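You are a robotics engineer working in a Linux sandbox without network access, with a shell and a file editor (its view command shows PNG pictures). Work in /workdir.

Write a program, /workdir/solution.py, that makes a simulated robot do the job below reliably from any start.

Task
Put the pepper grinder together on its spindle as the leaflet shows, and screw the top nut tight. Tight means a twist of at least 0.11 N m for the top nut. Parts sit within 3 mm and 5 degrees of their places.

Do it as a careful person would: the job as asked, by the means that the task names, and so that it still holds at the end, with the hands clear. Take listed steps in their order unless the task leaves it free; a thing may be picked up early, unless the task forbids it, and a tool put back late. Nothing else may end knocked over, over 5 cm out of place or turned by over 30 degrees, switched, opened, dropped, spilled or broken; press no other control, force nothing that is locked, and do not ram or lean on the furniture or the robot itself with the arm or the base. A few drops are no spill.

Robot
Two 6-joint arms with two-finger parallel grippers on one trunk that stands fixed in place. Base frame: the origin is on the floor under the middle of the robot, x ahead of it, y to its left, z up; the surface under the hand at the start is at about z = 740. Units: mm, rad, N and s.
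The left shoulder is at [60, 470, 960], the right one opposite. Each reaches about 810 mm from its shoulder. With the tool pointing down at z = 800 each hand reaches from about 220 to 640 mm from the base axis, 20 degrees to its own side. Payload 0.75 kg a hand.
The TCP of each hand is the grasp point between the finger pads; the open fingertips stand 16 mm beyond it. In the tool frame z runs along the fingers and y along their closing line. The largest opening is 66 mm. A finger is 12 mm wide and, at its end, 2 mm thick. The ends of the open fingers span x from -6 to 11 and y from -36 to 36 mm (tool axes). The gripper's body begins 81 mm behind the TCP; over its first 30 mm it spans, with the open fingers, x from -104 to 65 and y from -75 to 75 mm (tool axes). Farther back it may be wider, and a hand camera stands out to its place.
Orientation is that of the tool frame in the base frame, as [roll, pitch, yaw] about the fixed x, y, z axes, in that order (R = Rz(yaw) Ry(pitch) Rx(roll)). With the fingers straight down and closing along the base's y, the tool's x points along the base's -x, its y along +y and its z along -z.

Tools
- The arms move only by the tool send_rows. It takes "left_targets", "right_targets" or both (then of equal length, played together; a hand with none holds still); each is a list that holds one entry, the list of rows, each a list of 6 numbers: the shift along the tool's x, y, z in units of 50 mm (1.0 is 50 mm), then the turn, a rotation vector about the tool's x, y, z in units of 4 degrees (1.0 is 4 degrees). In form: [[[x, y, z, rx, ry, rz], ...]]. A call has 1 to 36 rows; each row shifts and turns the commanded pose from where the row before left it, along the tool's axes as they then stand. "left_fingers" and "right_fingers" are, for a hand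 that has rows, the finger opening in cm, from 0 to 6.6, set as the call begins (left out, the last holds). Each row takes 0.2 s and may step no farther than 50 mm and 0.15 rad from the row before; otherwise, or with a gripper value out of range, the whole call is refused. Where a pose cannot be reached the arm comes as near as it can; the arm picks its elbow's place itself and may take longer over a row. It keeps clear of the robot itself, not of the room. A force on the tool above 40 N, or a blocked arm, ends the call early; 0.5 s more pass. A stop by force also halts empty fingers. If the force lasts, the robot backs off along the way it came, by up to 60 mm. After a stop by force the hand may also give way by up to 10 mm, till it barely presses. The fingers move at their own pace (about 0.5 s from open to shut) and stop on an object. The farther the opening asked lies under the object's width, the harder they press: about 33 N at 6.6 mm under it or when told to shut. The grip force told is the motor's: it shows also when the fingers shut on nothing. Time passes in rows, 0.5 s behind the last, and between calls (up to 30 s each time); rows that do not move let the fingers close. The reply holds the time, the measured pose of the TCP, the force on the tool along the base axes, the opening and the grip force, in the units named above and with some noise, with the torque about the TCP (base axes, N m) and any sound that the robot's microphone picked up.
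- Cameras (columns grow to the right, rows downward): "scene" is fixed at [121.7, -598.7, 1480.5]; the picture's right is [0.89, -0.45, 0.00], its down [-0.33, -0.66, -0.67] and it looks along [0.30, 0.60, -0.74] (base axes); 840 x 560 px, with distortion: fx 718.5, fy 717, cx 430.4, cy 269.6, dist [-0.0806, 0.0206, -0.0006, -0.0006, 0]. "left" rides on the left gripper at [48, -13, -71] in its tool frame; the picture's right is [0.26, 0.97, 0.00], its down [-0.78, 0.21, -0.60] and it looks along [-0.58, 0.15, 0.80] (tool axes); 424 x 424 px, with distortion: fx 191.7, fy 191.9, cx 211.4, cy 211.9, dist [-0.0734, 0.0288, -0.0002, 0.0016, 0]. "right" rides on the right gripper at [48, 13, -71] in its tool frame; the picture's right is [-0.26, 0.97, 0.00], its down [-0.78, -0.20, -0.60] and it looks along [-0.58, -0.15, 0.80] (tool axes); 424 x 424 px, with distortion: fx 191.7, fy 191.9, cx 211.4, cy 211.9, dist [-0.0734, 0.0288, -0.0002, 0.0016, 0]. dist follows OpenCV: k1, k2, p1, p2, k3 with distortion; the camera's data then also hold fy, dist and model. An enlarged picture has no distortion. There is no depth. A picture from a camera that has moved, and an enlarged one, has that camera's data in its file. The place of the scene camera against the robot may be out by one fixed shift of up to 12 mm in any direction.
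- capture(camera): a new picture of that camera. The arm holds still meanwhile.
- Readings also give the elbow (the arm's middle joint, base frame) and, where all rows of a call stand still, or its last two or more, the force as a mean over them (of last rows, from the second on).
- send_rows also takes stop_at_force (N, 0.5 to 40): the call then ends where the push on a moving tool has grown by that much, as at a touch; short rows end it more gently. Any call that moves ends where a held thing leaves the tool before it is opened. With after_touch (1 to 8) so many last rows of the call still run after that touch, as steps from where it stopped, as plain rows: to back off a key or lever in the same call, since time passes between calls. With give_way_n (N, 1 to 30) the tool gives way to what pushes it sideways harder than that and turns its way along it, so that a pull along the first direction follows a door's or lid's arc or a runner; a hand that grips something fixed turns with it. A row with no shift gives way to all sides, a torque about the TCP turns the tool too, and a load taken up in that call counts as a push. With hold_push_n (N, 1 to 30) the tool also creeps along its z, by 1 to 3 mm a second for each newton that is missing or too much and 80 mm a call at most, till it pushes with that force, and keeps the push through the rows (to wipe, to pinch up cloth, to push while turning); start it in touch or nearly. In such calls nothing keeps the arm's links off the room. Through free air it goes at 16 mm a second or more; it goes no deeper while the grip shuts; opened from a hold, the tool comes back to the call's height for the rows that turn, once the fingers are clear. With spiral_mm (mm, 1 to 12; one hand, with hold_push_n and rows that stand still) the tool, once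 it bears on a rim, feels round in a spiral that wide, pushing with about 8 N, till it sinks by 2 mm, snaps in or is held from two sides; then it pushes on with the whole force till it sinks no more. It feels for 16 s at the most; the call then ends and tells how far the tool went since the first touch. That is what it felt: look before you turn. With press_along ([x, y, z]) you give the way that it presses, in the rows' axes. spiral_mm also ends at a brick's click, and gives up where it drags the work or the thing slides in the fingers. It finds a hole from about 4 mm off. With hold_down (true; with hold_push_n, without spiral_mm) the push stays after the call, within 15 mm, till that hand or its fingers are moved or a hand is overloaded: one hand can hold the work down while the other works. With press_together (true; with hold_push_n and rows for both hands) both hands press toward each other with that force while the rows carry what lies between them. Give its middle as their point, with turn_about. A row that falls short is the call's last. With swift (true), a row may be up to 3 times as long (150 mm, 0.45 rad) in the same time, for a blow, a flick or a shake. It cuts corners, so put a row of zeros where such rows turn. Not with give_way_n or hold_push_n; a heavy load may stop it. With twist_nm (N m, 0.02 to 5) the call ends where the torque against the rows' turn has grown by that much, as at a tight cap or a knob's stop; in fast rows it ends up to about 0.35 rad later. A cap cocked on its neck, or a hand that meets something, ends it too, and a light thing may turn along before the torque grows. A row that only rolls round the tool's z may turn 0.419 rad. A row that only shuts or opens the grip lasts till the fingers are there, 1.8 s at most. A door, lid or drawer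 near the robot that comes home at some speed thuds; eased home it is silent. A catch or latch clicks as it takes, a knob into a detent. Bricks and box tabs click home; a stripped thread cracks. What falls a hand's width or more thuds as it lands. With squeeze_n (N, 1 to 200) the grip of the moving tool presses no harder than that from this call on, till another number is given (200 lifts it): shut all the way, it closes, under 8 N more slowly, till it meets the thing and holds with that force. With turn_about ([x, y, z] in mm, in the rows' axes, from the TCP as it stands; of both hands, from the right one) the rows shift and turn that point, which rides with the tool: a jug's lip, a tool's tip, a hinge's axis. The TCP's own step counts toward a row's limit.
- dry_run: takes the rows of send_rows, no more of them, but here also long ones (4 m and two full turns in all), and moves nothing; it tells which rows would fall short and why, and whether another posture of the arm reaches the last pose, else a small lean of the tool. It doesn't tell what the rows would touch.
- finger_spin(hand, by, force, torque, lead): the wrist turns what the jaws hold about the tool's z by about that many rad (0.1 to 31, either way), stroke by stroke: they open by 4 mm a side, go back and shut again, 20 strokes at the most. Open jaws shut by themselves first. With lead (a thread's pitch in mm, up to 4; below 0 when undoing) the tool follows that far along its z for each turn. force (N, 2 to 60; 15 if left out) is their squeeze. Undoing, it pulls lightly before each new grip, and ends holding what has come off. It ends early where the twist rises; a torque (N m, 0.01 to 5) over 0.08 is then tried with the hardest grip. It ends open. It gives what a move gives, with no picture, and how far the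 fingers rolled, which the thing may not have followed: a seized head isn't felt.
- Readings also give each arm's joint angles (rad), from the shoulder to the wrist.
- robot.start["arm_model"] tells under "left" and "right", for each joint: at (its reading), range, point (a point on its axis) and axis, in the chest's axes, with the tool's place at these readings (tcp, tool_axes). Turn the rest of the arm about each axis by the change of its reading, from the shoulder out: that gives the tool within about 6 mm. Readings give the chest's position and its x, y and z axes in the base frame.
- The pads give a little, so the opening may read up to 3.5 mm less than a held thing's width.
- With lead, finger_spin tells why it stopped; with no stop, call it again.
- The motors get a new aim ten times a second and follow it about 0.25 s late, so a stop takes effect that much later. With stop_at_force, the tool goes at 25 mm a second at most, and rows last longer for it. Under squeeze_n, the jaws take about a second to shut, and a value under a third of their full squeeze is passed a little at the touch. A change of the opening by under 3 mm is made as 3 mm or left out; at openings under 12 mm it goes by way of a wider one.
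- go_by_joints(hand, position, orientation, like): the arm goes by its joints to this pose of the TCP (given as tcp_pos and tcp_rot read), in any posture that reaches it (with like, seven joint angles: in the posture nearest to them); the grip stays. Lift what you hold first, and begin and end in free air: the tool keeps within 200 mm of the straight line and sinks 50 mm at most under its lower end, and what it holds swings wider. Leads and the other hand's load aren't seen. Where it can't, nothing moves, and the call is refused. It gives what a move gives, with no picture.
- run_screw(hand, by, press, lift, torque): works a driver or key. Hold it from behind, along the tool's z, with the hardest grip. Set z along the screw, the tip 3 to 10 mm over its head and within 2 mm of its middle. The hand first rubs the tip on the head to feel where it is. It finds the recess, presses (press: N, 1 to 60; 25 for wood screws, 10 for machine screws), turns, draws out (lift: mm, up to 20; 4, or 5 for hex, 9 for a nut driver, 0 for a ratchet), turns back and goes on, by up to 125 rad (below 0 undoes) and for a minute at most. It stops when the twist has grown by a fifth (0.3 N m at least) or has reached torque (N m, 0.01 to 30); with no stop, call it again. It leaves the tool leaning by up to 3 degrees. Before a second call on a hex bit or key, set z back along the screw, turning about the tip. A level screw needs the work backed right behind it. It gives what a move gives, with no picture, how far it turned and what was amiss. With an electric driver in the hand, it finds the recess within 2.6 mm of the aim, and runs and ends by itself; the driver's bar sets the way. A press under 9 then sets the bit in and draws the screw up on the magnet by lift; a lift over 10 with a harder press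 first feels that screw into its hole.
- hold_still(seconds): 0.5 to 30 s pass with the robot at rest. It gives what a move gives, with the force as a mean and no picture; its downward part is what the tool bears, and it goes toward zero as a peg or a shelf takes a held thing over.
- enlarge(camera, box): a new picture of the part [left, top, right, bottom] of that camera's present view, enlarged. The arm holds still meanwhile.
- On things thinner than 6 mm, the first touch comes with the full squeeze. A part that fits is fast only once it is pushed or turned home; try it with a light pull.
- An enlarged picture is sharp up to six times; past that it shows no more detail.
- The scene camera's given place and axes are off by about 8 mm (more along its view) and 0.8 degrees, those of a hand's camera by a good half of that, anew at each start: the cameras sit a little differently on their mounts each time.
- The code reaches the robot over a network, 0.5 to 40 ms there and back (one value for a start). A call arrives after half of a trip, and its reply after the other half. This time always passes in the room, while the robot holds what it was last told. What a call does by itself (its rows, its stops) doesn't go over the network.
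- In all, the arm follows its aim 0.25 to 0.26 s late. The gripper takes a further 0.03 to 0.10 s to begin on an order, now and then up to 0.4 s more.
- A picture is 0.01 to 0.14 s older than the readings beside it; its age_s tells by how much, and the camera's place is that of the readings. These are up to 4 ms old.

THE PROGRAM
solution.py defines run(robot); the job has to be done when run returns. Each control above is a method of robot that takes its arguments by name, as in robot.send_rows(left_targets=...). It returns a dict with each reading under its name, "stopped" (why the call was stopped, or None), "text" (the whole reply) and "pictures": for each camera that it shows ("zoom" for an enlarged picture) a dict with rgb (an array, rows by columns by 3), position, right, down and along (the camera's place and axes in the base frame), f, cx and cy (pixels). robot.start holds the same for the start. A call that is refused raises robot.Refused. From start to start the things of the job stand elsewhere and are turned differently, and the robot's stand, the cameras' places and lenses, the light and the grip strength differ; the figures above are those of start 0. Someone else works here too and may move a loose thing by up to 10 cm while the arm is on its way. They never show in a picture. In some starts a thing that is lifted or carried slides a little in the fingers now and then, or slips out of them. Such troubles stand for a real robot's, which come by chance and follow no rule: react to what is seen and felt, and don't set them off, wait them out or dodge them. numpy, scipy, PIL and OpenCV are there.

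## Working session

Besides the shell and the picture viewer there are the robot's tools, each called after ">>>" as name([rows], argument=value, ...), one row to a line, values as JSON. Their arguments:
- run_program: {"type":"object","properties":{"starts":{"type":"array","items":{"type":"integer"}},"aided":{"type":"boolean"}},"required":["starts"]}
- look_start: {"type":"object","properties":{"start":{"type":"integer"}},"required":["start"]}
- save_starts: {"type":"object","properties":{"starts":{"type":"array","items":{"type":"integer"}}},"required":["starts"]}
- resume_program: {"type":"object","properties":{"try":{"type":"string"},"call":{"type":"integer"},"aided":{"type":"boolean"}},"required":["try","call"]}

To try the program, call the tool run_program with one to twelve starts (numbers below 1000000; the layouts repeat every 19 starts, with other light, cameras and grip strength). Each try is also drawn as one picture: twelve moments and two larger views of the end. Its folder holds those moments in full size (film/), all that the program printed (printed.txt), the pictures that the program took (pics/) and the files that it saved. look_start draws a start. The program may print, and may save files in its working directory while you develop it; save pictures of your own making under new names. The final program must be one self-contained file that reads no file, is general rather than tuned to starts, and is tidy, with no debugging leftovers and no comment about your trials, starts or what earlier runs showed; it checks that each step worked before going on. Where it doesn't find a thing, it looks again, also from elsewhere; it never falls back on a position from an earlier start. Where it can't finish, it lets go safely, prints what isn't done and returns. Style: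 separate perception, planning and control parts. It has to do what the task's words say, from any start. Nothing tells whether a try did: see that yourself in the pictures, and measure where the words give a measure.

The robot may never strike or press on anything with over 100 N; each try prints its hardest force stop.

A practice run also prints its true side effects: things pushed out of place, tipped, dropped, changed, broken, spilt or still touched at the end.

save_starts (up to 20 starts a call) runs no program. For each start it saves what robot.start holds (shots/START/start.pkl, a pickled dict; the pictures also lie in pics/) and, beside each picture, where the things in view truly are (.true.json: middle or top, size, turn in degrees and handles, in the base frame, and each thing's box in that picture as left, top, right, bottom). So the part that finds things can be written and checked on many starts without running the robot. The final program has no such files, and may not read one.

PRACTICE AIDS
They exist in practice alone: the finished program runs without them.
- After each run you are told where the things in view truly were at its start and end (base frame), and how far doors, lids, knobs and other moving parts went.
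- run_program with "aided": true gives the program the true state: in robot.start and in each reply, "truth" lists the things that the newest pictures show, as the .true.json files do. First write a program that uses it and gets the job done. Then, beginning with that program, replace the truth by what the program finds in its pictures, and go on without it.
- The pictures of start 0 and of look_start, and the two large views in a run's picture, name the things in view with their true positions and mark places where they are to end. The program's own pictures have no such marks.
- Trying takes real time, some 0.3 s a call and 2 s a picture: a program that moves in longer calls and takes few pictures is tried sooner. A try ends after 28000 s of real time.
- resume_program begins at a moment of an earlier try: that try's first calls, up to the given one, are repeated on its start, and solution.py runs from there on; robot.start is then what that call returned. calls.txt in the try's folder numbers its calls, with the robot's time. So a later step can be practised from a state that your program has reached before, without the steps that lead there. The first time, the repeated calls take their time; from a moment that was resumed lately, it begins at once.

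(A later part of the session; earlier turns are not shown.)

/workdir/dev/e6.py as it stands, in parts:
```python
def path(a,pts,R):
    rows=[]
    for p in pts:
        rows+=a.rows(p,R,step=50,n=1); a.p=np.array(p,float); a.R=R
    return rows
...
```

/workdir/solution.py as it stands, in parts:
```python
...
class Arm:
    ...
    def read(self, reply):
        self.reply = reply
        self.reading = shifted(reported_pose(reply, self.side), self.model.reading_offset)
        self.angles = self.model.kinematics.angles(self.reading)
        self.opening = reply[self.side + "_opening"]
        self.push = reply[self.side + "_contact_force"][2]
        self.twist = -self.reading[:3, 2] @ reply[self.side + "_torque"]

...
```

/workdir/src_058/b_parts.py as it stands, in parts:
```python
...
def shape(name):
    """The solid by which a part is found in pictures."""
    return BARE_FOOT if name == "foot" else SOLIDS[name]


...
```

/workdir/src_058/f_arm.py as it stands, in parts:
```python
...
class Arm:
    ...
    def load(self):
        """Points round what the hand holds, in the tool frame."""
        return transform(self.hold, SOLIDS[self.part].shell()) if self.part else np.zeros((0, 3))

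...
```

>>> run_program(starts=[208,209,210,211,212,213,214,215])

```text
start 208: the program ran to its end; ended at 739 s after 657 calls; force stops 0; side effects: none; picture: runs/058_start208/film.png
truly, at the start (base frame, mm): pepper grinder foot middle [300.0, 92.0, 823.0], turned -21.0 degrees; cone burr middle [328.0, 310.0, 749.0], turned -52.0 degrees; ring burr middle [302.0, 12.0, 748.0], turned 130.0 degrees; spindle bush middle [431.0, -73.0, 752.0], turned 82.0 degrees; pepper grinder barrel middle [381.0, 111.0, 787.0], turned -89.0 degrees; spindle guide middle [445.0, -143.0, 747.0], turned 28.0 degrees; pepper grinder head middle [415.0, 33.0, 756.0], turned 21.0 degrees; brass collar middle [300.0, -153.0, 744.0], turned 48.0 degrees; top nut middle [269.0, -220.0, 750.0], turned -138.0 degrees; leaflet middle [624.0, -65.0, 873.0], turned -90.0 degrees; leaflet middle [616.0, 360.0, 873.0], turned 90.0 degrees
truly, at the end (base frame, mm): pepper grinder foot middle [368.0, -34.0, 823.0], turned -50.0 degrees; pepper grinder barrel middle [367.0, -34.0, 801.0], turned -83.0 degrees; spindle guide middle [368.0, -34.0, 849.0], turned 2.0 degrees; pepper grinder head middle [368.0, -34.0, 873.0], turned 49.0 degrees; brass collar middle [368.0, -34.0, 893.0], turned 142.0 degrees; top nut middle [368.0, -34.0, 907.0], turned -174.0 degrees; leaflet middle [616.0, 360.0, 873.0], turned 90.0 degrees
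The grinder is together, and its top nut is tightened with 0.22 N m.

start 209: the program ran to its end; ended at 822 s after 745 calls; force stops 0; side effects: none; picture: runs/058_start209/film.png
truly, at the start (base frame, mm): pepper grinder foot middle [365.0, -232.0, 823.0], turned 71.0 degrees; cone burr middle [375.0, 82.0, 749.0], turned -31.0 degrees; ring burr middle [383.0, 151.0, 748.0], turned 47.0 degrees; spindle bush middle [439.0, 180.0, 752.0], turned -103.0 degrees; pepper grinder barrel middle [354.0, -19.0, 787.0], turned 121.0 degrees; spindle guide middle [459.0, -281.0, 747.0], turned -118.0 degrees; pepper grinder head middle [455.0, -135.0, 756.0], turned -163.0 degrees; brass collar middle [534.0, 24.0, 744.0], turned -46.0 degrees; top nut middle [462.0, -18.0, 750.0], turned 127.0 degrees; leaflet middle [674.0, -165.0, 873.0], turned -90.0 degrees
truly, at the end (base frame, mm): pepper grinder foot middle [356.0, -119.0, 823.0], turned 77.0 degrees; pepper grinder barrel middle [356.0, -119.0, 801.0], turned -143.0 degrees; spindle guide middle [356.0, -118.0, 849.0], turned -138.0 degrees; pepper grinder head middle [356.0, -118.0, 873.0], turned 92.0 degrees; brass collar middle [356.0, -118.0, 893.0], turned -68.0 degrees; top nut middle [356.0, -119.0, 907.0], turned 12.0 degrees
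Setback: the head is not where it was
Setback: the right hand was stopped on its way
Setback: the head slipped out of the fingers
The grinder is together, and its top nut is tightened with 0.28 N m.

start 210: the program ran to its end; ended at 809 s after 711 calls; force stops 0; side effects: none; picture: runs/058_start210/film.png
truly, at the start (base frame, mm): pepper grinder foot middle [432.0, -123.0, 823.0], turned 78.0 degrees; cone burr middle [454.0, 38.0, 749.0], turned -13.0 degrees; ring burr middle [349.0, 104.0, 748.0], turned 73.0 degrees; spindle bush middle [338.0, 22.0, 752.0], turned 64.0 degrees; pepper grinder barrel middle [424.0, 141.0, 787.0], turned 17.0 degrees; spindle guide middle [276.0, -190.0, 747.0], turned -118.0 degrees; pepper grinder head middle [367.0, 280.0, 756.0], turned -107.0 degrees; brass collar middle [475.0, -243.0, 744.0], turned 159.0 degrees; top nut middle [382.0, -19.0, 750.0], turned 21.0 degrees; leaflet middle [616.0, 360.0, 873.0], turned 90.0 degrees; leaflet middle [624.0, -65.0, 873.0], turned -90.0 degrees
truly, at the end (base frame, mm): pepper grinder foot middle [351.0, -97.0, 823.0], turned 66.0 degrees; pepper grinder barrel middle [352.0, -96.0, 801.0], turned 41.0 degrees; spindle guide middle [351.0, -96.0, 849.0], turned 170.0 degrees; pepper grinder head middle [351.0, -97.0, 873.0], turned -72.0 degrees; brass collar middle [351.0, -97.0, 893.0], turned -158.0 degrees; top nut middle [351.0, -97.0, 907.0], turned 2.0 degrees; leaflet middle [616.0, 360.0, 873.0], turned 90.0 degrees
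The grinder is together, and its top nut is tightened with 0.27 N m.

start 211: the program ran to its end; ended at 761 s after 703 calls; force stops 0; side effects: none; picture: runs/058_start211/film.png
truly, at the start (base frame, mm): pepper grinder foot middle [340.0, 161.0, 823.0], turned -146.0 degrees; cone burr middle [486.0, 37.0, 749.0], turned -58.0 degrees; ring burr middle [481.0, -183.0, 748.0], turned 147.0 degrees; spindle bush middle [462.0, 176.0, 752.0], turned -172.0 degrees; pepper grinder barrel middle [448.0, 416.0, 787.0], turned 173.0 degrees; spindle guide middle [392.0, -183.0, 747.0], turned -133.0 degrees; pepper grinder head middle [497.0, 320.0, 756.0], turned 5.0 degrees; brass collar middle [535.0, -28.0, 744.0], turned -61.0 degrees; top nut middle [532.0, 136.0, 750.0], turned 123.0 degrees; leaflet middle [674.0, -15.0, 873.0], turned -90.0 degrees; leaflet middle [666.0, 410.0, 873.0], turned 90.0 degrees
truly, at the end (base frame, mm): pepper grinder foot middle [373.0, 43.0, 823.0], turned -168.0 degrees; pepper grinder barrel middle [373.0, 43.0, 801.0], turned 155.0 degrees; spindle guide middle [373.0, 43.0, 849.0], turned -177.0 degrees; pepper grinder head middle [372.0, 43.0, 873.0], turned 6.0 degrees; brass collar middle [372.0, 43.0, 893.0], turned -41.0 degrees; top nut middle [373.0, 43.0, 907.0], turned -13.0 degrees
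The grinder is together, and its top nut is tightened with 0.23 N m.

start 212: the program ran to its end; ended at 744 s after 715 calls; force stops 0; side effects: none; picture: runs/058_start212/film.png
truly, at the start (base frame, mm): pepper grinder foot middle [451.0, -107.0, 823.0], turned 143.0 degrees; cone burr middle [337.0, -277.0, 749.0], turned -127.0 degrees; ring burr middle [452.0, 137.0, 748.0], turned -158.0 degrees; spindle bush middle [345.0, -21.0, 752.0], turned -116.0 degrees; pepper grinder barrel middle [332.0, 124.0, 787.0], turned -81.0 degrees; spindle guide middle [342.0, -117.0, 747.0], turned 50.0 degrees; pepper grinder head middle [408.0, 24.0, 756.0], turned 157.0 degrees; brass collar middle [479.0, -4.0, 744.0], turned 5.0 degrees; top nut middle [428.0, -315.0, 750.0], turned -94.0 degrees; leaflet middle [674.0, -115.0, 873.0], turned -90.0 degrees; leaflet middle [666.0, 310.0, 873.0], turned 90.0 degrees
truly, at the end (base frame, mm): pepper grinder foot middle [432.0, -72.0, 823.0], turned 144.0 degrees; pepper grinder barrel middle [432.0, -71.0, 801.0], turned -123.0 degrees; spindle guide middle [432.0, -71.0, 849.0], turned 100.0 degrees; pepper grinder head middle [432.0, -71.0, 873.0], turned 128.0 degrees; brass collar middle [432.0, -72.0, 893.0], turned -112.0 degrees; top nut middle [432.0, -72.0, 907.0], turned -94.0 degrees
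The grinder is together, and its top nut is tightened with 0.27 N m.

start 213: the program ran to its end; ended at 732 s after 682 calls; force stops 0; side effects: none; picture: runs/058_start213/film.png
truly, at the start (base frame, mm): pepper grinder foot middle [413.0, -79.0, 823.0], turned -168.0 degrees; cone burr middle [349.0, 215.0, 749.0], turned -23.0 degrees; ring burr middle [523.0, 2.0, 748.0], turned 78.0 degrees; spindle bush middle [309.0, -21.0, 752.0], turned 127.0 degrees; pepper grinder barrel middle [373.0, 120.0, 787.0], turned 156.0 degrees; spindle guide middle [421.0, -225.0, 747.0], turned 1.0 degrees; pepper grinder head middle [484.0, 193.0, 756.0], turned 66.0 degrees; brass collar middle [388.0, -3.0, 744.0], turned 85.0 degrees; top nut middle [423.0, 41.0, 750.0], turned -64.0 degrees; leaflet middle [674.0, -115.0, 873.0], turned -90.0 degrees; leaflet middle [666.0, 310.0, 873.0], turned 90.0 degrees
truly, at the end (base frame, mm): pepper grinder foot middle [412.0, -79.0, 823.0], turned -56.0 degrees; pepper grinder barrel middle [412.0, -78.0, 801.0], turned 100.0 degrees; spindle guide middle [412.0, -79.0, 849.0], turned 82.0 degrees; pepper grinder head middle [411.0, -79.0, 873.0], turned -14.0 degrees; brass collar middle [411.0, -79.0, 893.0], turned 27.0 degrees; top nut middle [412.0, -79.0, 907.0], turned -27.0 degrees
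The grinder is together, and its top nut is tightened with 0.26 N m.

start 214: the program ran to its end; ended at 750 s after 662 calls; force stops 0; side effects: none; picture: runs/058_start214/film.png
truly, at the start (base frame, mm): pepper grinder foot middle [476.0, -84.0, 823.0], turned 37.0 degrees; cone burr middle [307.0, 53.0, 749.0], turned 55.0 degrees; ring burr middle [390.0, -54.0, 748.0], turned -144.0 degrees; spindle bush middle [445.0, 101.0, 752.0], turned -66.0 degrees; pepper grinder barrel middle [399.0, 20.0, 787.0], turned -18.0 degrees; spindle guide middle [502.0, -241.0, 747.0], turned 34.0 degrees; pepper grinder head middle [364.0, 158.0, 756.0], turned 125.0 degrees; brass collar middle [381.0, -119.0, 744.0], turned 158.0 degrees; top nut middle [391.0, -325.0, 750.0], turned -14.0 degrees; leaflet middle [674.0, -115.0, 873.0], turned -90.0 degrees
truly, at the end (base frame, mm): pepper grinder foot middle [328.0, -19.0, 823.0], turned 55.0 degrees; pepper grinder barrel middle [327.0, -19.0, 801.0], turned 22.0 degrees; spindle guide middle [327.0, -19.0, 849.0], turned 93.0 degrees; pepper grinder head middle [327.0, -19.0, 873.0], turned 58.0 degrees; brass collar middle [327.0, -19.0, 893.0], turned 99.0 degrees; top nut middle [328.0, -19.0, 907.0], turned 1.0 degrees
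The grinder is together, and its top nut is tightened with 0.20 N m.

start 215: the program ran to its end; ended at 875 s after 785 calls; force stops 0; side effects: none; picture: runs/058_start215/film.png
truly, at the start (base frame, mm): pepper grinder foot middle [410.0, -124.0, 823.0], turned 58.0 degrees; cone burr middle [481.0, 39.0, 749.0], turned 88.0 degrees; ring burr middle [425.0, -204.0, 748.0], turned 172.0 degrees; spindle bush middle [392.0, 3.0, 752.0], turned 57.0 degrees; pepper grinder barrel middle [428.0, 124.0, 787.0], turned 63.0 degrees; spindle guide middle [313.0, -176.0, 747.0], turned -150.0 degrees; pepper grinder head middle [384.0, 265.0, 756.0], turned -160.0 degrees; brass collar middle [481.0, -112.0, 744.0], turned 150.0 degrees; top nut middle [487.0, -34.0, 750.0], turned 3.0 degrees; leaflet middle [674.0, -65.0, 873.0], turned -90.0 degrees
truly, at the end (base frame, mm): pepper grinder foot middle [379.0, 68.0, 823.0], turned 29.0 degrees; pepper grinder barrel middle [379.0, 68.0, 801.0], turned 90.0 degrees; spindle guide middle [379.0, 68.0, 849.0], turned 160.0 degrees; pepper grinder head middle [379.0, 68.0, 873.0], turned -83.0 degrees; brass collar middle [379.0, 68.0, 893.0], turned 127.0 degrees; top nut middle [379.0, 68.0, 907.0], turned 39.0 degrees
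Setback: the head is not where it was
Setback: the head has stuck at the spindle's tip
The grinder is together, and its top nut is tightened with 0.22 N m.
```

```bash
cd /workdir && md5sum solution.py && ls runs | tail -9 && ls runs/058_start215 && ls runs/058_start215/pics | head -8 && cat runs/058_start215/pics/$(ls runs/058_start215/pics | grep zoom.json | head -1)
```

```text
bfcb9a9064c43ad0778fa02e5a420c13  solution.py
057_start145
058_start208
058_start209
058_start210
058_start211
058_start212
058_start213
058_start214
058_start215
calls.txt
film
film.png
pics
printed.txt
solution.py
000_left.json
000_left.png
000_right.json
000_right.png
000_scene.json
000_scene.png
007_left.json
007_left.png
{"position": [272.3, 320.5, 1085.9], "right": [-0.2487, 0.9661, -0.0696], "down": [0.6015, 0.2103, 0.7707], "along": [0.7591, 0.1498, -0.6335], "f": 847.2, "cx": 892.1, "cy": 820.3, "age_s": 0.024}
```

>>> run_program(starts=[216,217,218,219,220,221,222,223])

```text
start 216: the program ran to its end; ended at 770 s after 672 calls; force stops 0; side effects: none; picture: runs/059_start216/film.png
truly, at the start (base frame, mm): pepper grinder foot middle [414.0, -36.0, 823.0], turned 120.0 degrees; cone burr middle [489.0, 190.0, 749.0], turned 134.0 degrees; ring burr middle [316.0, 152.0, 748.0], turned 153.0 degrees; spindle bush middle [342.0, -88.0, 752.0], turned -90.0 degrees; pepper grinder barrel middle [390.0, 106.0, 787.0], turned 91.0 degrees; spindle guide middle [380.0, -157.0, 747.0], turned -102.0 degrees; pepper grinder head middle [409.0, 329.0, 756.0], turned -63.0 degrees; brass collar middle [294.0, 227.0, 744.0], turned -113.0 degrees; top nut middle [412.0, 174.0, 750.0], turned 163.0 degrees; leaflet middle [624.0, -15.0, 873.0],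 turned -90.0 degrees; leaflet middle [616.0, 410.0, 873.0], turned 90.0 degrees
truly, at the end (base frame, mm): pepper grinder foot middle [372.0, 38.0, 823.0], turned 138.0 degrees; pepper grinder barrel middle [373.0, 39.0, 801.0], turned 106.0 degrees; spindle guide middle [372.0, 38.0, 849.0], turned -31.0 degrees; pepper grinder head middle [372.0, 38.0, 873.0], turned -154.0 degrees; brass collar middle [372.0, 38.0, 893.0], turned 150.0 degrees; top nut middle [372.0, 38.0, 907.0], turned 131.0 degrees; leaflet middle [616.0, 410.0, 873.0], turned 90.0 degrees
Setback: the cone burr is not where it was
The grinder is together, and its top nut is tightened with 0.21 N m.

start 217: the program ran to its end; ended at 904 s after 819 calls; force stops 0; side effects: none; picture: runs/059_start217/film.png
truly, at the start (base frame, mm): pepper grinder foot middle [479.0, -49.0, 823.0], turned -157.0 degrees; cone burr middle [585.0, 183.0, 749.0], turned -98.0 degrees; ring burr middle [395.0, -37.0, 748.0], turned -1.0 degrees; spindle bush middle [360.0, 209.0, 752.0], turned 137.0 degrees; pepper grinder barrel middle [490.0, 92.0, 787.0], turned -8.0 degrees; spindle guide middle [581.0, 28.0, 747.0], turned -109.0 degrees; pepper grinder head middle [490.0, 226.0, 756.0], turned 40.0 degrees; brass collar middle [486.0, -237.0, 744.0], turned 26.0 degrees; top nut middle [454.0, -126.0, 750.0], turned -88.0 degrees; leaflet middle [724.0, -65.0, 873.0], turned -90.0 degrees
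truly, at the end (base frame, mm): pepper grinder foot middle [417.0, 82.0, 823.0], turned -135.0 degrees; pepper grinder barrel middle [418.0, 82.0, 801.0], turned 53.0 degrees; spindle guide middle [417.0, 82.0, 849.0], turned -177.0 degrees; pepper grinder head middle [417.0, 82.0, 873.0], turned 60.0 degrees; brass collar middle [417.0, 82.0, 893.0], turned 117.0 degrees; top nut middle [417.0, 82.0, 907.0], turned -107.0 degrees
Setback: the foot is not where it was
The grinder is together, and its top nut is tightened with 0.22 N m.

start 218: the program ran to its end; ended at 778 s after 702 calls; force stops 0; side effects: none; picture: runs/059_start218/film.png
truly, at the start (base frame, mm): pepper grinder foot middle [511.0, -172.0, 823.0], turned -173.0 degrees; cone burr middle [530.0, -29.0, 749.0], turned 23.0 degrees; ring burr middle [405.0, 94.0, 748.0], turned 121.0 degrees; spindle bush middle [417.0, 28.0, 752.0], turned -90.0 degrees; pepper grinder barrel middle [490.0, 49.0, 787.0], turned -141.0 degrees; spindle guide middle [390.0, -242.0, 747.0], turned 31.0 degrees; pepper grinder head middle [549.0, 176.0, 756.0], turned -153.0 degrees; brass collar middle [490.0, -255.0, 744.0], turned -111.0 degrees; top nut middle [450.0, -75.0, 750.0], turned 41.0 degrees; leaflet middle [724.0, -165.0, 873.0], turned -90.0 degrees
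truly, at the end (base frame, mm): pepper grinder foot middle [394.0, -39.0, 823.0], turned 158.0 degrees; pepper grinder barrel middle [394.0, -38.0, 801.0], turned -141.0 degrees; spindle guide middle [394.0, -39.0, 849.0], turned 102.0 degrees; pepper grinder head middle [394.0, -40.0, 873.0], turned 148.0 degrees; brass collar middle [394.0, -40.0, 893.0], turned -42.0 degrees; top nut middle [394.0, -39.0, 907.0], turned -154.0 degrees
The grinder is together, and its top nut is tightened with 0.21 N m.

start 219: the program ran to its end; ended at 889 s after 787 calls; force stops 0; side effects: none; picture: runs/059_start219/film.png
truly, at the start (base frame, mm): pepper grinder foot middle [380.0, 135.0, 823.0], turned 50.0 degrees; cone burr middle [409.0, 30.0, 749.0], turned -81.0 degrees; ring burr middle [331.0, -215.0, 748.0], turned 85.0 degrees; spindle bush middle [478.0, 43.0, 752.0], turned 119.0 degrees; pepper grinder barrel middle [449.0, 274.0, 787.0], turned 95.0 degrees; spindle guide middle [428.0, -217.0, 747.0], turned 142.0 degrees; pepper grinder head middle [476.0, -102.0, 756.0], turned -128.0 degrees; brass collar middle [394.0, -126.0, 744.0], turned -149.0 degrees; top nut middle [329.0, -76.0, 750.0], turned 103.0 degrees; leaflet middle [674.0, -115.0, 873.0], turned -90.0 degrees; leaflet middle [666.0, 310.0, 873.0], turned 90.0 degrees
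truly, at the end (base frame, mm): pepper grinder foot middle [377.0, -35.0, 823.0], turned 44.0 degrees; pepper grinder barrel middle [377.0, -35.0, 801.0], turned 98.0 degrees; spindle guide middle [378.0, -35.0, 849.0], turned -148.0 degrees; pepper grinder head middle [378.0, -35.0, 873.0], turned -171.0 degrees; brass collar middle [378.0, -35.0, 893.0], turned 119.0 degrees; top nut middle [377.0, -35.0, 907.0], turned 74.0 degrees
The grinder is together, and its top nut is tightened with 0.20 N m.

start 220: the program ran to its end; ended at 784 s after 684 calls; force stops 0; side effects: none; picture: runs/059_start220/film.png
truly, at the start (base frame, mm): pepper grinder foot middle [429.0, 18.0, 823.0], turned 94.0 degrees; cone burr middle [354.0, 116.0, 749.0], turned -3.0 degrees; ring burr middle [331.0, -204.0, 748.0], turned -64.0 degrees; spindle bush middle [438.0, 168.0, 752.0], turned 38.0 degrees; pepper grinder barrel middle [416.0, 239.0, 787.0], turned 176.0 degrees; spindle guide middle [454.0, -69.0, 747.0], turned -119.0 degrees; pepper grinder head middle [524.0, 306.0, 756.0], turned 79.0 degrees; brass collar middle [489.0, 154.0, 744.0], turned -25.0 degrees; top nut middle [461.0, 94.0, 750.0], turned -100.0 degrees; leaflet middle [674.0, -15.0, 873.0], turned -90.0 degrees
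truly, at the end (base frame, mm): pepper grinder foot middle [395.0, 41.0, 823.0], turned 85.0 degrees; pepper grinder barrel middle [395.0, 40.0, 801.0], turned -163.0 degrees; pepper grinder head middle [395.0, 40.0, 873.0], turned -21.0 degrees; brass collar middle [394.0, 40.0, 893.0], turned -29.0 degrees; top nut middle [395.0, 41.0, 907.0], turned 111.0 degrees
The grinder is together, and its top nut is tightened with 0.23 N m.

start 221: the program ran to its end; ended at 810 s after 674 calls; force stops 0; side effects: none; picture: runs/059_start221/film.png
truly, at the start (base frame, mm): pepper grinder foot middle [310.0, 104.0, 823.0], turned 166.0 degrees; cone burr middle [264.0, -336.0, 749.0], turned 45.0 degrees; ring burr middle [306.0, 24.0, 748.0], turned -128.0 degrees; spindle bush middle [286.0, -44.0, 752.0], turned -12.0 degrees; pepper grinder barrel middle [292.0, 226.0, 787.0], turned -23.0 degrees; spindle guide middle [417.0, -290.0, 747.0], turned -62.0 degrees; pepper grinder head middle [403.0, -19.0, 756.0], turned -15.0 degrees; brass collar middle [384.0, -174.0, 744.0], turned -33.0 degrees; top nut middle [307.0, -163.0, 750.0], turned 102.0 degrees; leaflet middle [566.0, 260.0, 873.0], turned 90.0 degrees; leaflet middle [574.0, -165.0, 873.0], turned -90.0 degrees
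truly, at the end (base frame, mm): pepper grinder foot middle [313.0, 100.0, 823.0], turned 160.0 degrees; pepper grinder barrel middle [313.0, 100.0, 801.0], turned -64.0 degrees; spindle guide middle [314.0, 100.0, 849.0], turned 37.0 degrees; pepper grinder head middle [314.0, 100.0, 873.0], turned 14.0 degrees; brass collar middle [314.0, 100.0, 893.0], turned -45.0 degrees; top nut middle [313.0, 100.0, 907.0], turned 6.0 degrees; leaflet middle [566.0, 260.0, 873.0], turned 90.0 degrees
Setback: the spindle guide hangs over its seat
The grinder is together, and its top nut is tightened with 0.20 N m.

start 222: the program ran to its end; ended at 777 s after 707 calls; force stops 0; side effects: none; picture: runs/059_start222/film.png
truly, at the start (base frame, mm): pepper grinder foot middle [346.0, -307.0, 823.0], turned -32.0 degrees; cone burr middle [486.0, -128.0, 749.0], turned -48.0 degrees; ring burr middle [496.0, -284.0, 748.0], turned -79.0 degrees; spindle bush middle [364.0, 77.0, 752.0], turned 85.0 degrees; pepper grinder barrel middle [347.0, -139.0, 787.0], turned 155.0 degrees; spindle guide middle [504.0, -54.0, 747.0], turned 4.0 degrees; pepper grinder head middle [471.0, 124.0, 756.0], turned 179.0 degrees; brass collar middle [534.0, -229.0, 744.0], turned 173.0 degrees; top nut middle [469.0, -217.0, 750.0], turned -51.0 degrees; leaflet middle [674.0, -165.0, 873.0], turned -90.0 degrees; leaflet middle [666.0, 260.0, 873.0], turned 90.0 degrees
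truly, at the end (base frame, mm): pepper grinder foot middle [373.0, -43.0, 823.0], turned -58.0 degrees; pepper grinder barrel middle [374.0, -42.0, 801.0], turned 107.0 degrees; spindle guide middle [374.0, -43.0, 849.0], turned 23.0 degrees; pepper grinder head middle [374.0, -43.0, 873.0], turned 111.0 degrees; brass collar middle [373.0, -43.0, 893.0], turned -148.0 degrees; top nut middle [373.0, -43.0, 907.0], turned -108.0 degrees
The grinder is together, and its top nut is tightened with 0.31 N m.

start 223: the program ran to its end; ended at 862 s after 705 calls; force stops 0; side effects: none; picture: runs/059_start223/film.png
truly, at the start (base frame, mm): pepper grinder foot middle [463.0, 100.0, 823.0], turned 67.0 degrees; cone burr middle [470.0, 367.0, 749.0], turned 43.0 degrees; ring burr middle [290.0, -25.0, 748.0], turned -84.0 degrees; spindle bush middle [278.0, 182.0, 752.0], turned -63.0 degrees; pepper grinder barrel middle [429.0, 291.0, 787.0], turned 97.0 degrees; spindle guide middle [423.0, -53.0, 747.0], turned 159.0 degrees; pepper grinder head middle [337.0, 120.0, 756.0], turned -110.0 degrees; brass collar middle [321.0, -178.0, 744.0], turned -96.0 degrees; top nut middle [271.0, 80.0, 750.0], turned -159.0 degrees; leaflet middle [624.0, -15.0, 873.0], turned -90.0 degrees; leaflet middle [616.0, 410.0, 873.0], turned 90.0 degrees
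truly, at the end (base frame, mm): pepper grinder foot middle [363.0, 27.0, 823.0], turned 38.0 degrees; pepper grinder barrel middle [363.0, 27.0, 801.0], turned 106.0 degrees; spindle guide middle [363.0, 27.0, 849.0], turned 138.0 degrees; pepper grinder head middle [363.0, 27.0, 873.0], turned -62.0 degrees; brass collar middle [363.0, 27.0, 893.0], turned -8.0 degrees; top nut middle [363.0, 27.0, 907.0], turned -36.0 degrees; leaflet middle [616.0, 410.0, 873.0], turned 90.0 degrees
Setback: the top nut slipped out of the fingers
The grinder is together, and its top nut is tightened with 0.22 N m.
```

```bash
cd /workdir && cat > dev/t_inner.py <<'EOF'
import glob,json,os,numpy as np,cv2
F={208:(368,-34),209:(356,-119),210:(351,-97),211:(373,43),212:(432,-72),213:(412,-79),214:(328,-19),215:(379,68),216:(372,38),217:(417,82),218:(394,-39),219:(377,-35),220:(395,41),221:(313,100),222:(373,-43),223:(363,27)}
def zooms(s):
    d=glob.glob('runs/05[89]_start%d'%s)[0]
    for f in sorted(glob.glob(d+'/pics/*_zoom.json'),key=lambda f:int(os.path.basename(f).split('_')[0])):
        c=json.load(open(f)); im=cv2.imread(f[:-4]+'png'); h,w=im.shape[:2]
        ray=np.array(c['along'])+np.array(c['right'])*(w/2-c['cx'])/c['f']+np.array(c['down'])*(h/2-c['cy'])/c['f']
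        yield int(os.path.basename(f).split('_')[0]),np.array(c['position']),ray,im
def tile(im,t,n=160):
    im=cv2.resize(im,(n,n),interpolation=cv2.INTER_AREA); cv2.putText(im,t,(3,13),0,.42,(0,255,0),1,cv2.LINE_AA); return im
def brown(im):
    h=im.shape[0]; m=im[h//4:3*h//4,h//4:3*h//4].astype(float)+5; b,g,r=m[...,0],m[...,1],m[...,2]
    return ((r/g>1.35)&(r<150)).mean()
tiles=[]
for s,xy in F.items():
    c=[]
    for n,p,ray,im in zooms(s):
        at=p+ray*(770-p[2])/ray[2]
        if n>170 and np.hypot(*(at[:2]-xy))<38 and np.hypot(*(p[:2]-xy))<170 and p[2]>940: c.append((n,im,brown(im)))
    k=next((i for i,x in enumerate(c) if x[2]>0.25 and i>5),len(c))
    tiles+=[tile(im,'%d #%d'%(s,n)) for n,im,_ in (c[k-7],c[k-5],c[k-3],c[k-1])]
cv2.imwrite('view/inner.png',np.vstack([np.hstack(tiles[i:i+8]) for i in range(0,len(tiles),8)]))
EOF
python3 dev/t_inner.py; python3 - <<'EOF'
import glob,os,cv2,numpy as np
fs=sorted(glob.glob('/workdir/runs/059_start220/pics/*.png'),key=lambda f:int(os.path.basename(f).split('_')[0]))
w=[i for i,f in enumerate(fs) if 'zoom' not in f]
side=fs[w[-1]].split('_')[-1]
k=[i for i in w if not fs[i].endswith(side)][-1]
ims=[cv2.resize(cv2.imread(f),(424,424)) for f in (fs[k],fs[k+1],fs[w[-1]])]
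cv2.imwrite('/workdir/view/g220.png',np.hstack(ims)); print(fs[k],fs[k+1],fs[w[-1]])
EOF
```

```text
/workdir/runs/059_start220/pics/557_right.png /workdir/runs/059_start220/pics/558_zoom.png /workdir/runs/059_start220/pics/725_left.png
```

View /workdir/view/inner.png

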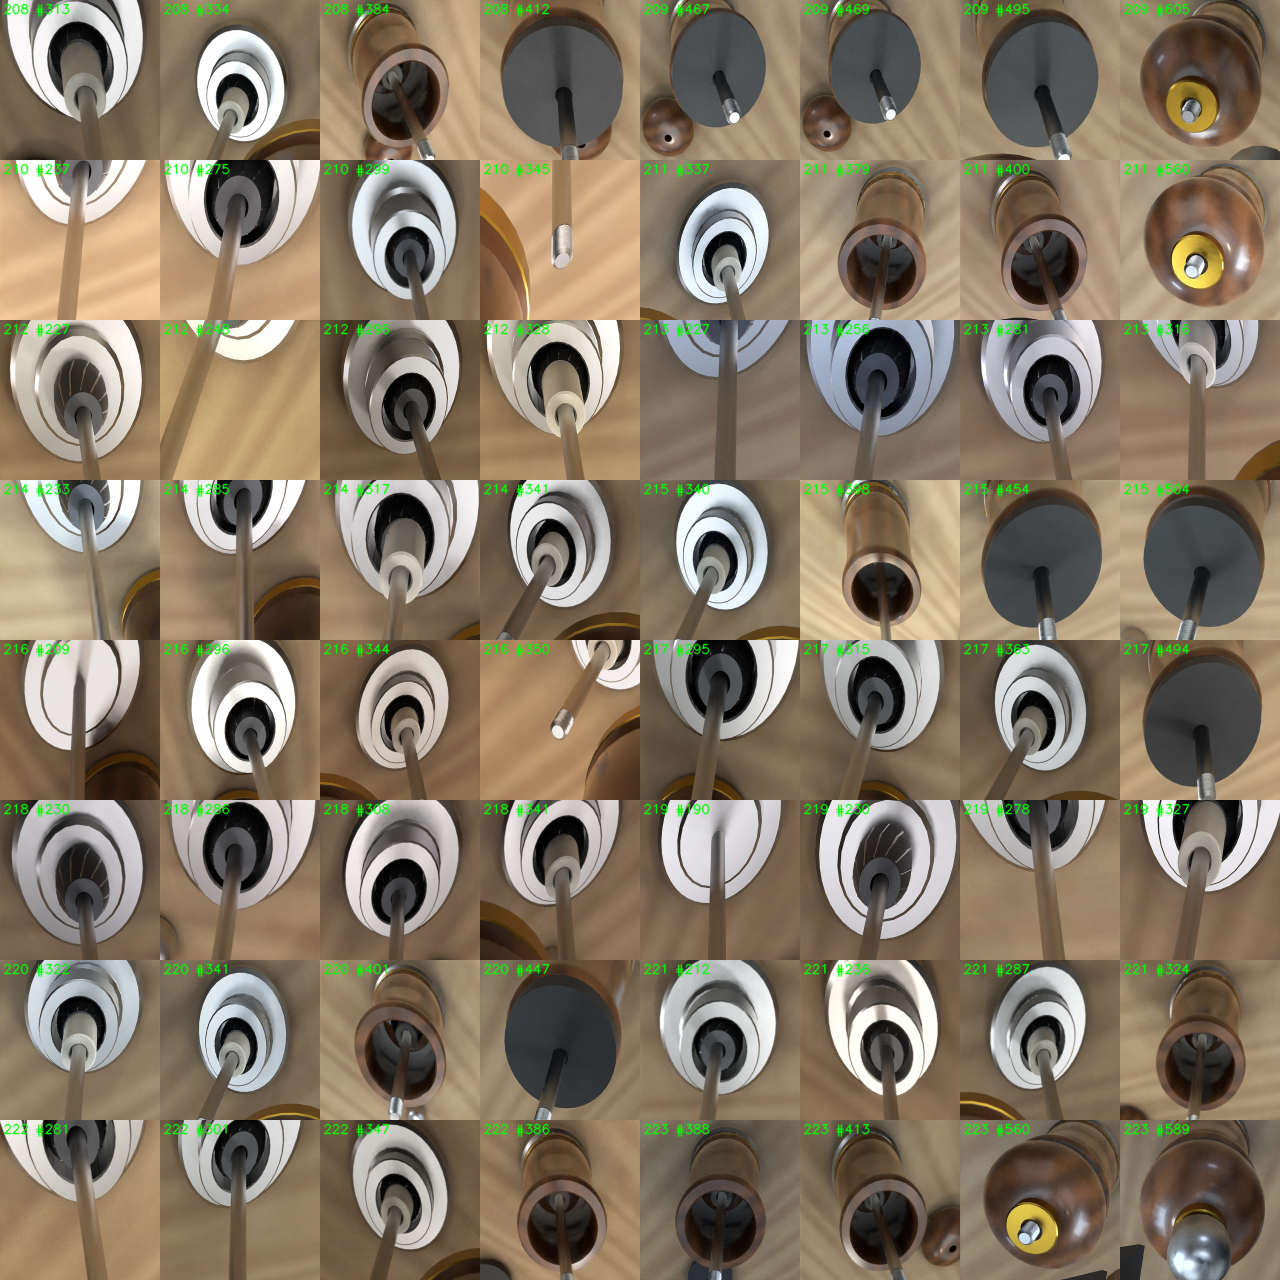

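View /workdir/view/g220.png

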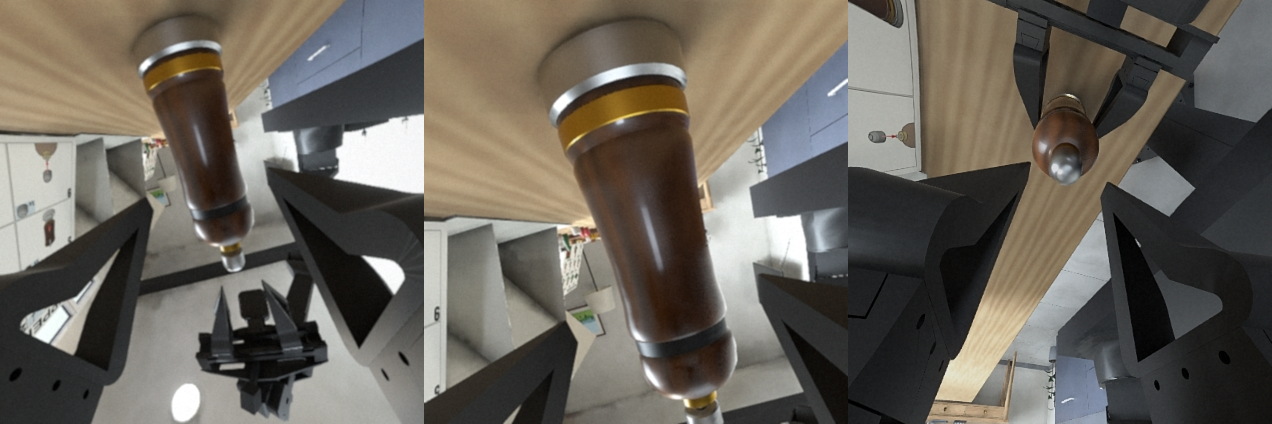

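```bash
cd /workdir && python3 - <<'EOF'
src=open('dev/t_inner.py').read().split('tiles=[]')[0]; exec(src)
rows=[]
for s,(lo,hi) in {209:(300,385),210:(305,385),223:(285,375)}.items():
    t=[]
    for n,p,ray,im in zooms(s):
        at=p+ray*(770-p[2])/ray[2]
        if lo<n<hi and np.hypot(*(at[:2]-F[s]))<60: t.append(tile(im,'%d #%d'%(s,n)))
    t=(t+[np.zeros((160,160,3),np.uint8)]*8)[:8]; rows.append(np.hstack(t))
cv2.imwrite('view/inner2.png',np.vstack(rows))
EOF
md5sum solution.py runs/059_start223/solution.py runs/058_start208/solution.py; grep -h Setback runs/05[89]_*/printed.txt | sort | uniq -c
```

```text
bfcb9a9064c43ad0778fa02e5a420c13  solution.py
bfcb9a9064c43ad0778fa02e5a420c13  runs/059_start223/solution.py
bfcb9a9064c43ad0778fa02e5a420c13  runs/058_start208/solution.py
      1 Setback: the cone burr is not where it was
      1 Setback: the foot is not where it was
      1 Setback: the head has stuck at the spindle's tip
      2 Setback: the head is not where it was
      1 Setback: the head slipped out of the fingers
      1 Setback: the right hand was stopped on its way
      1 Setback: the spindle guide hangs over its seat
      1 Setback: the top nut slipped out of the fingers
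```

View /workdir/view/inner2.png

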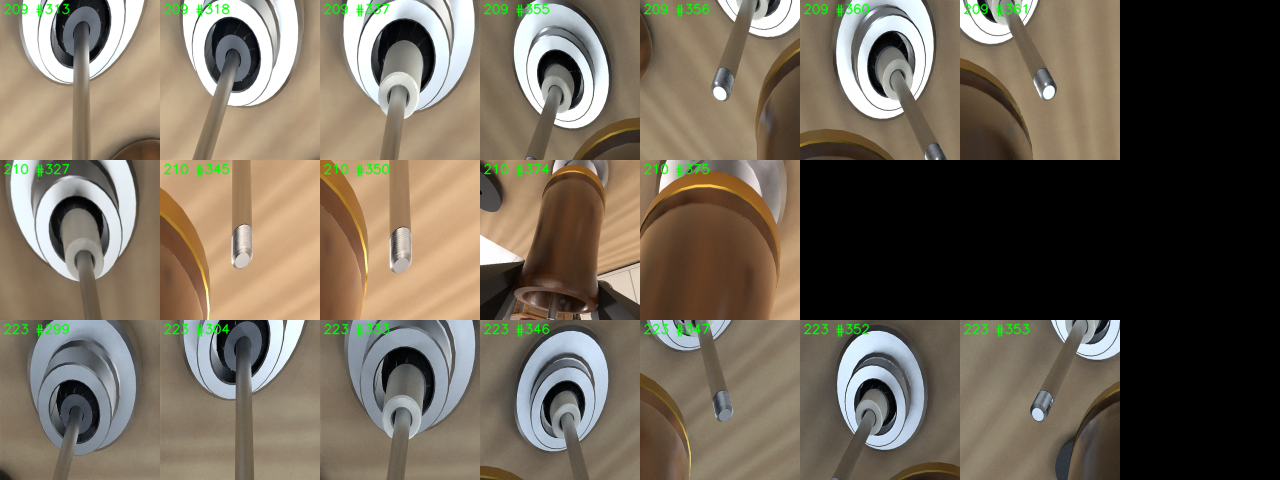

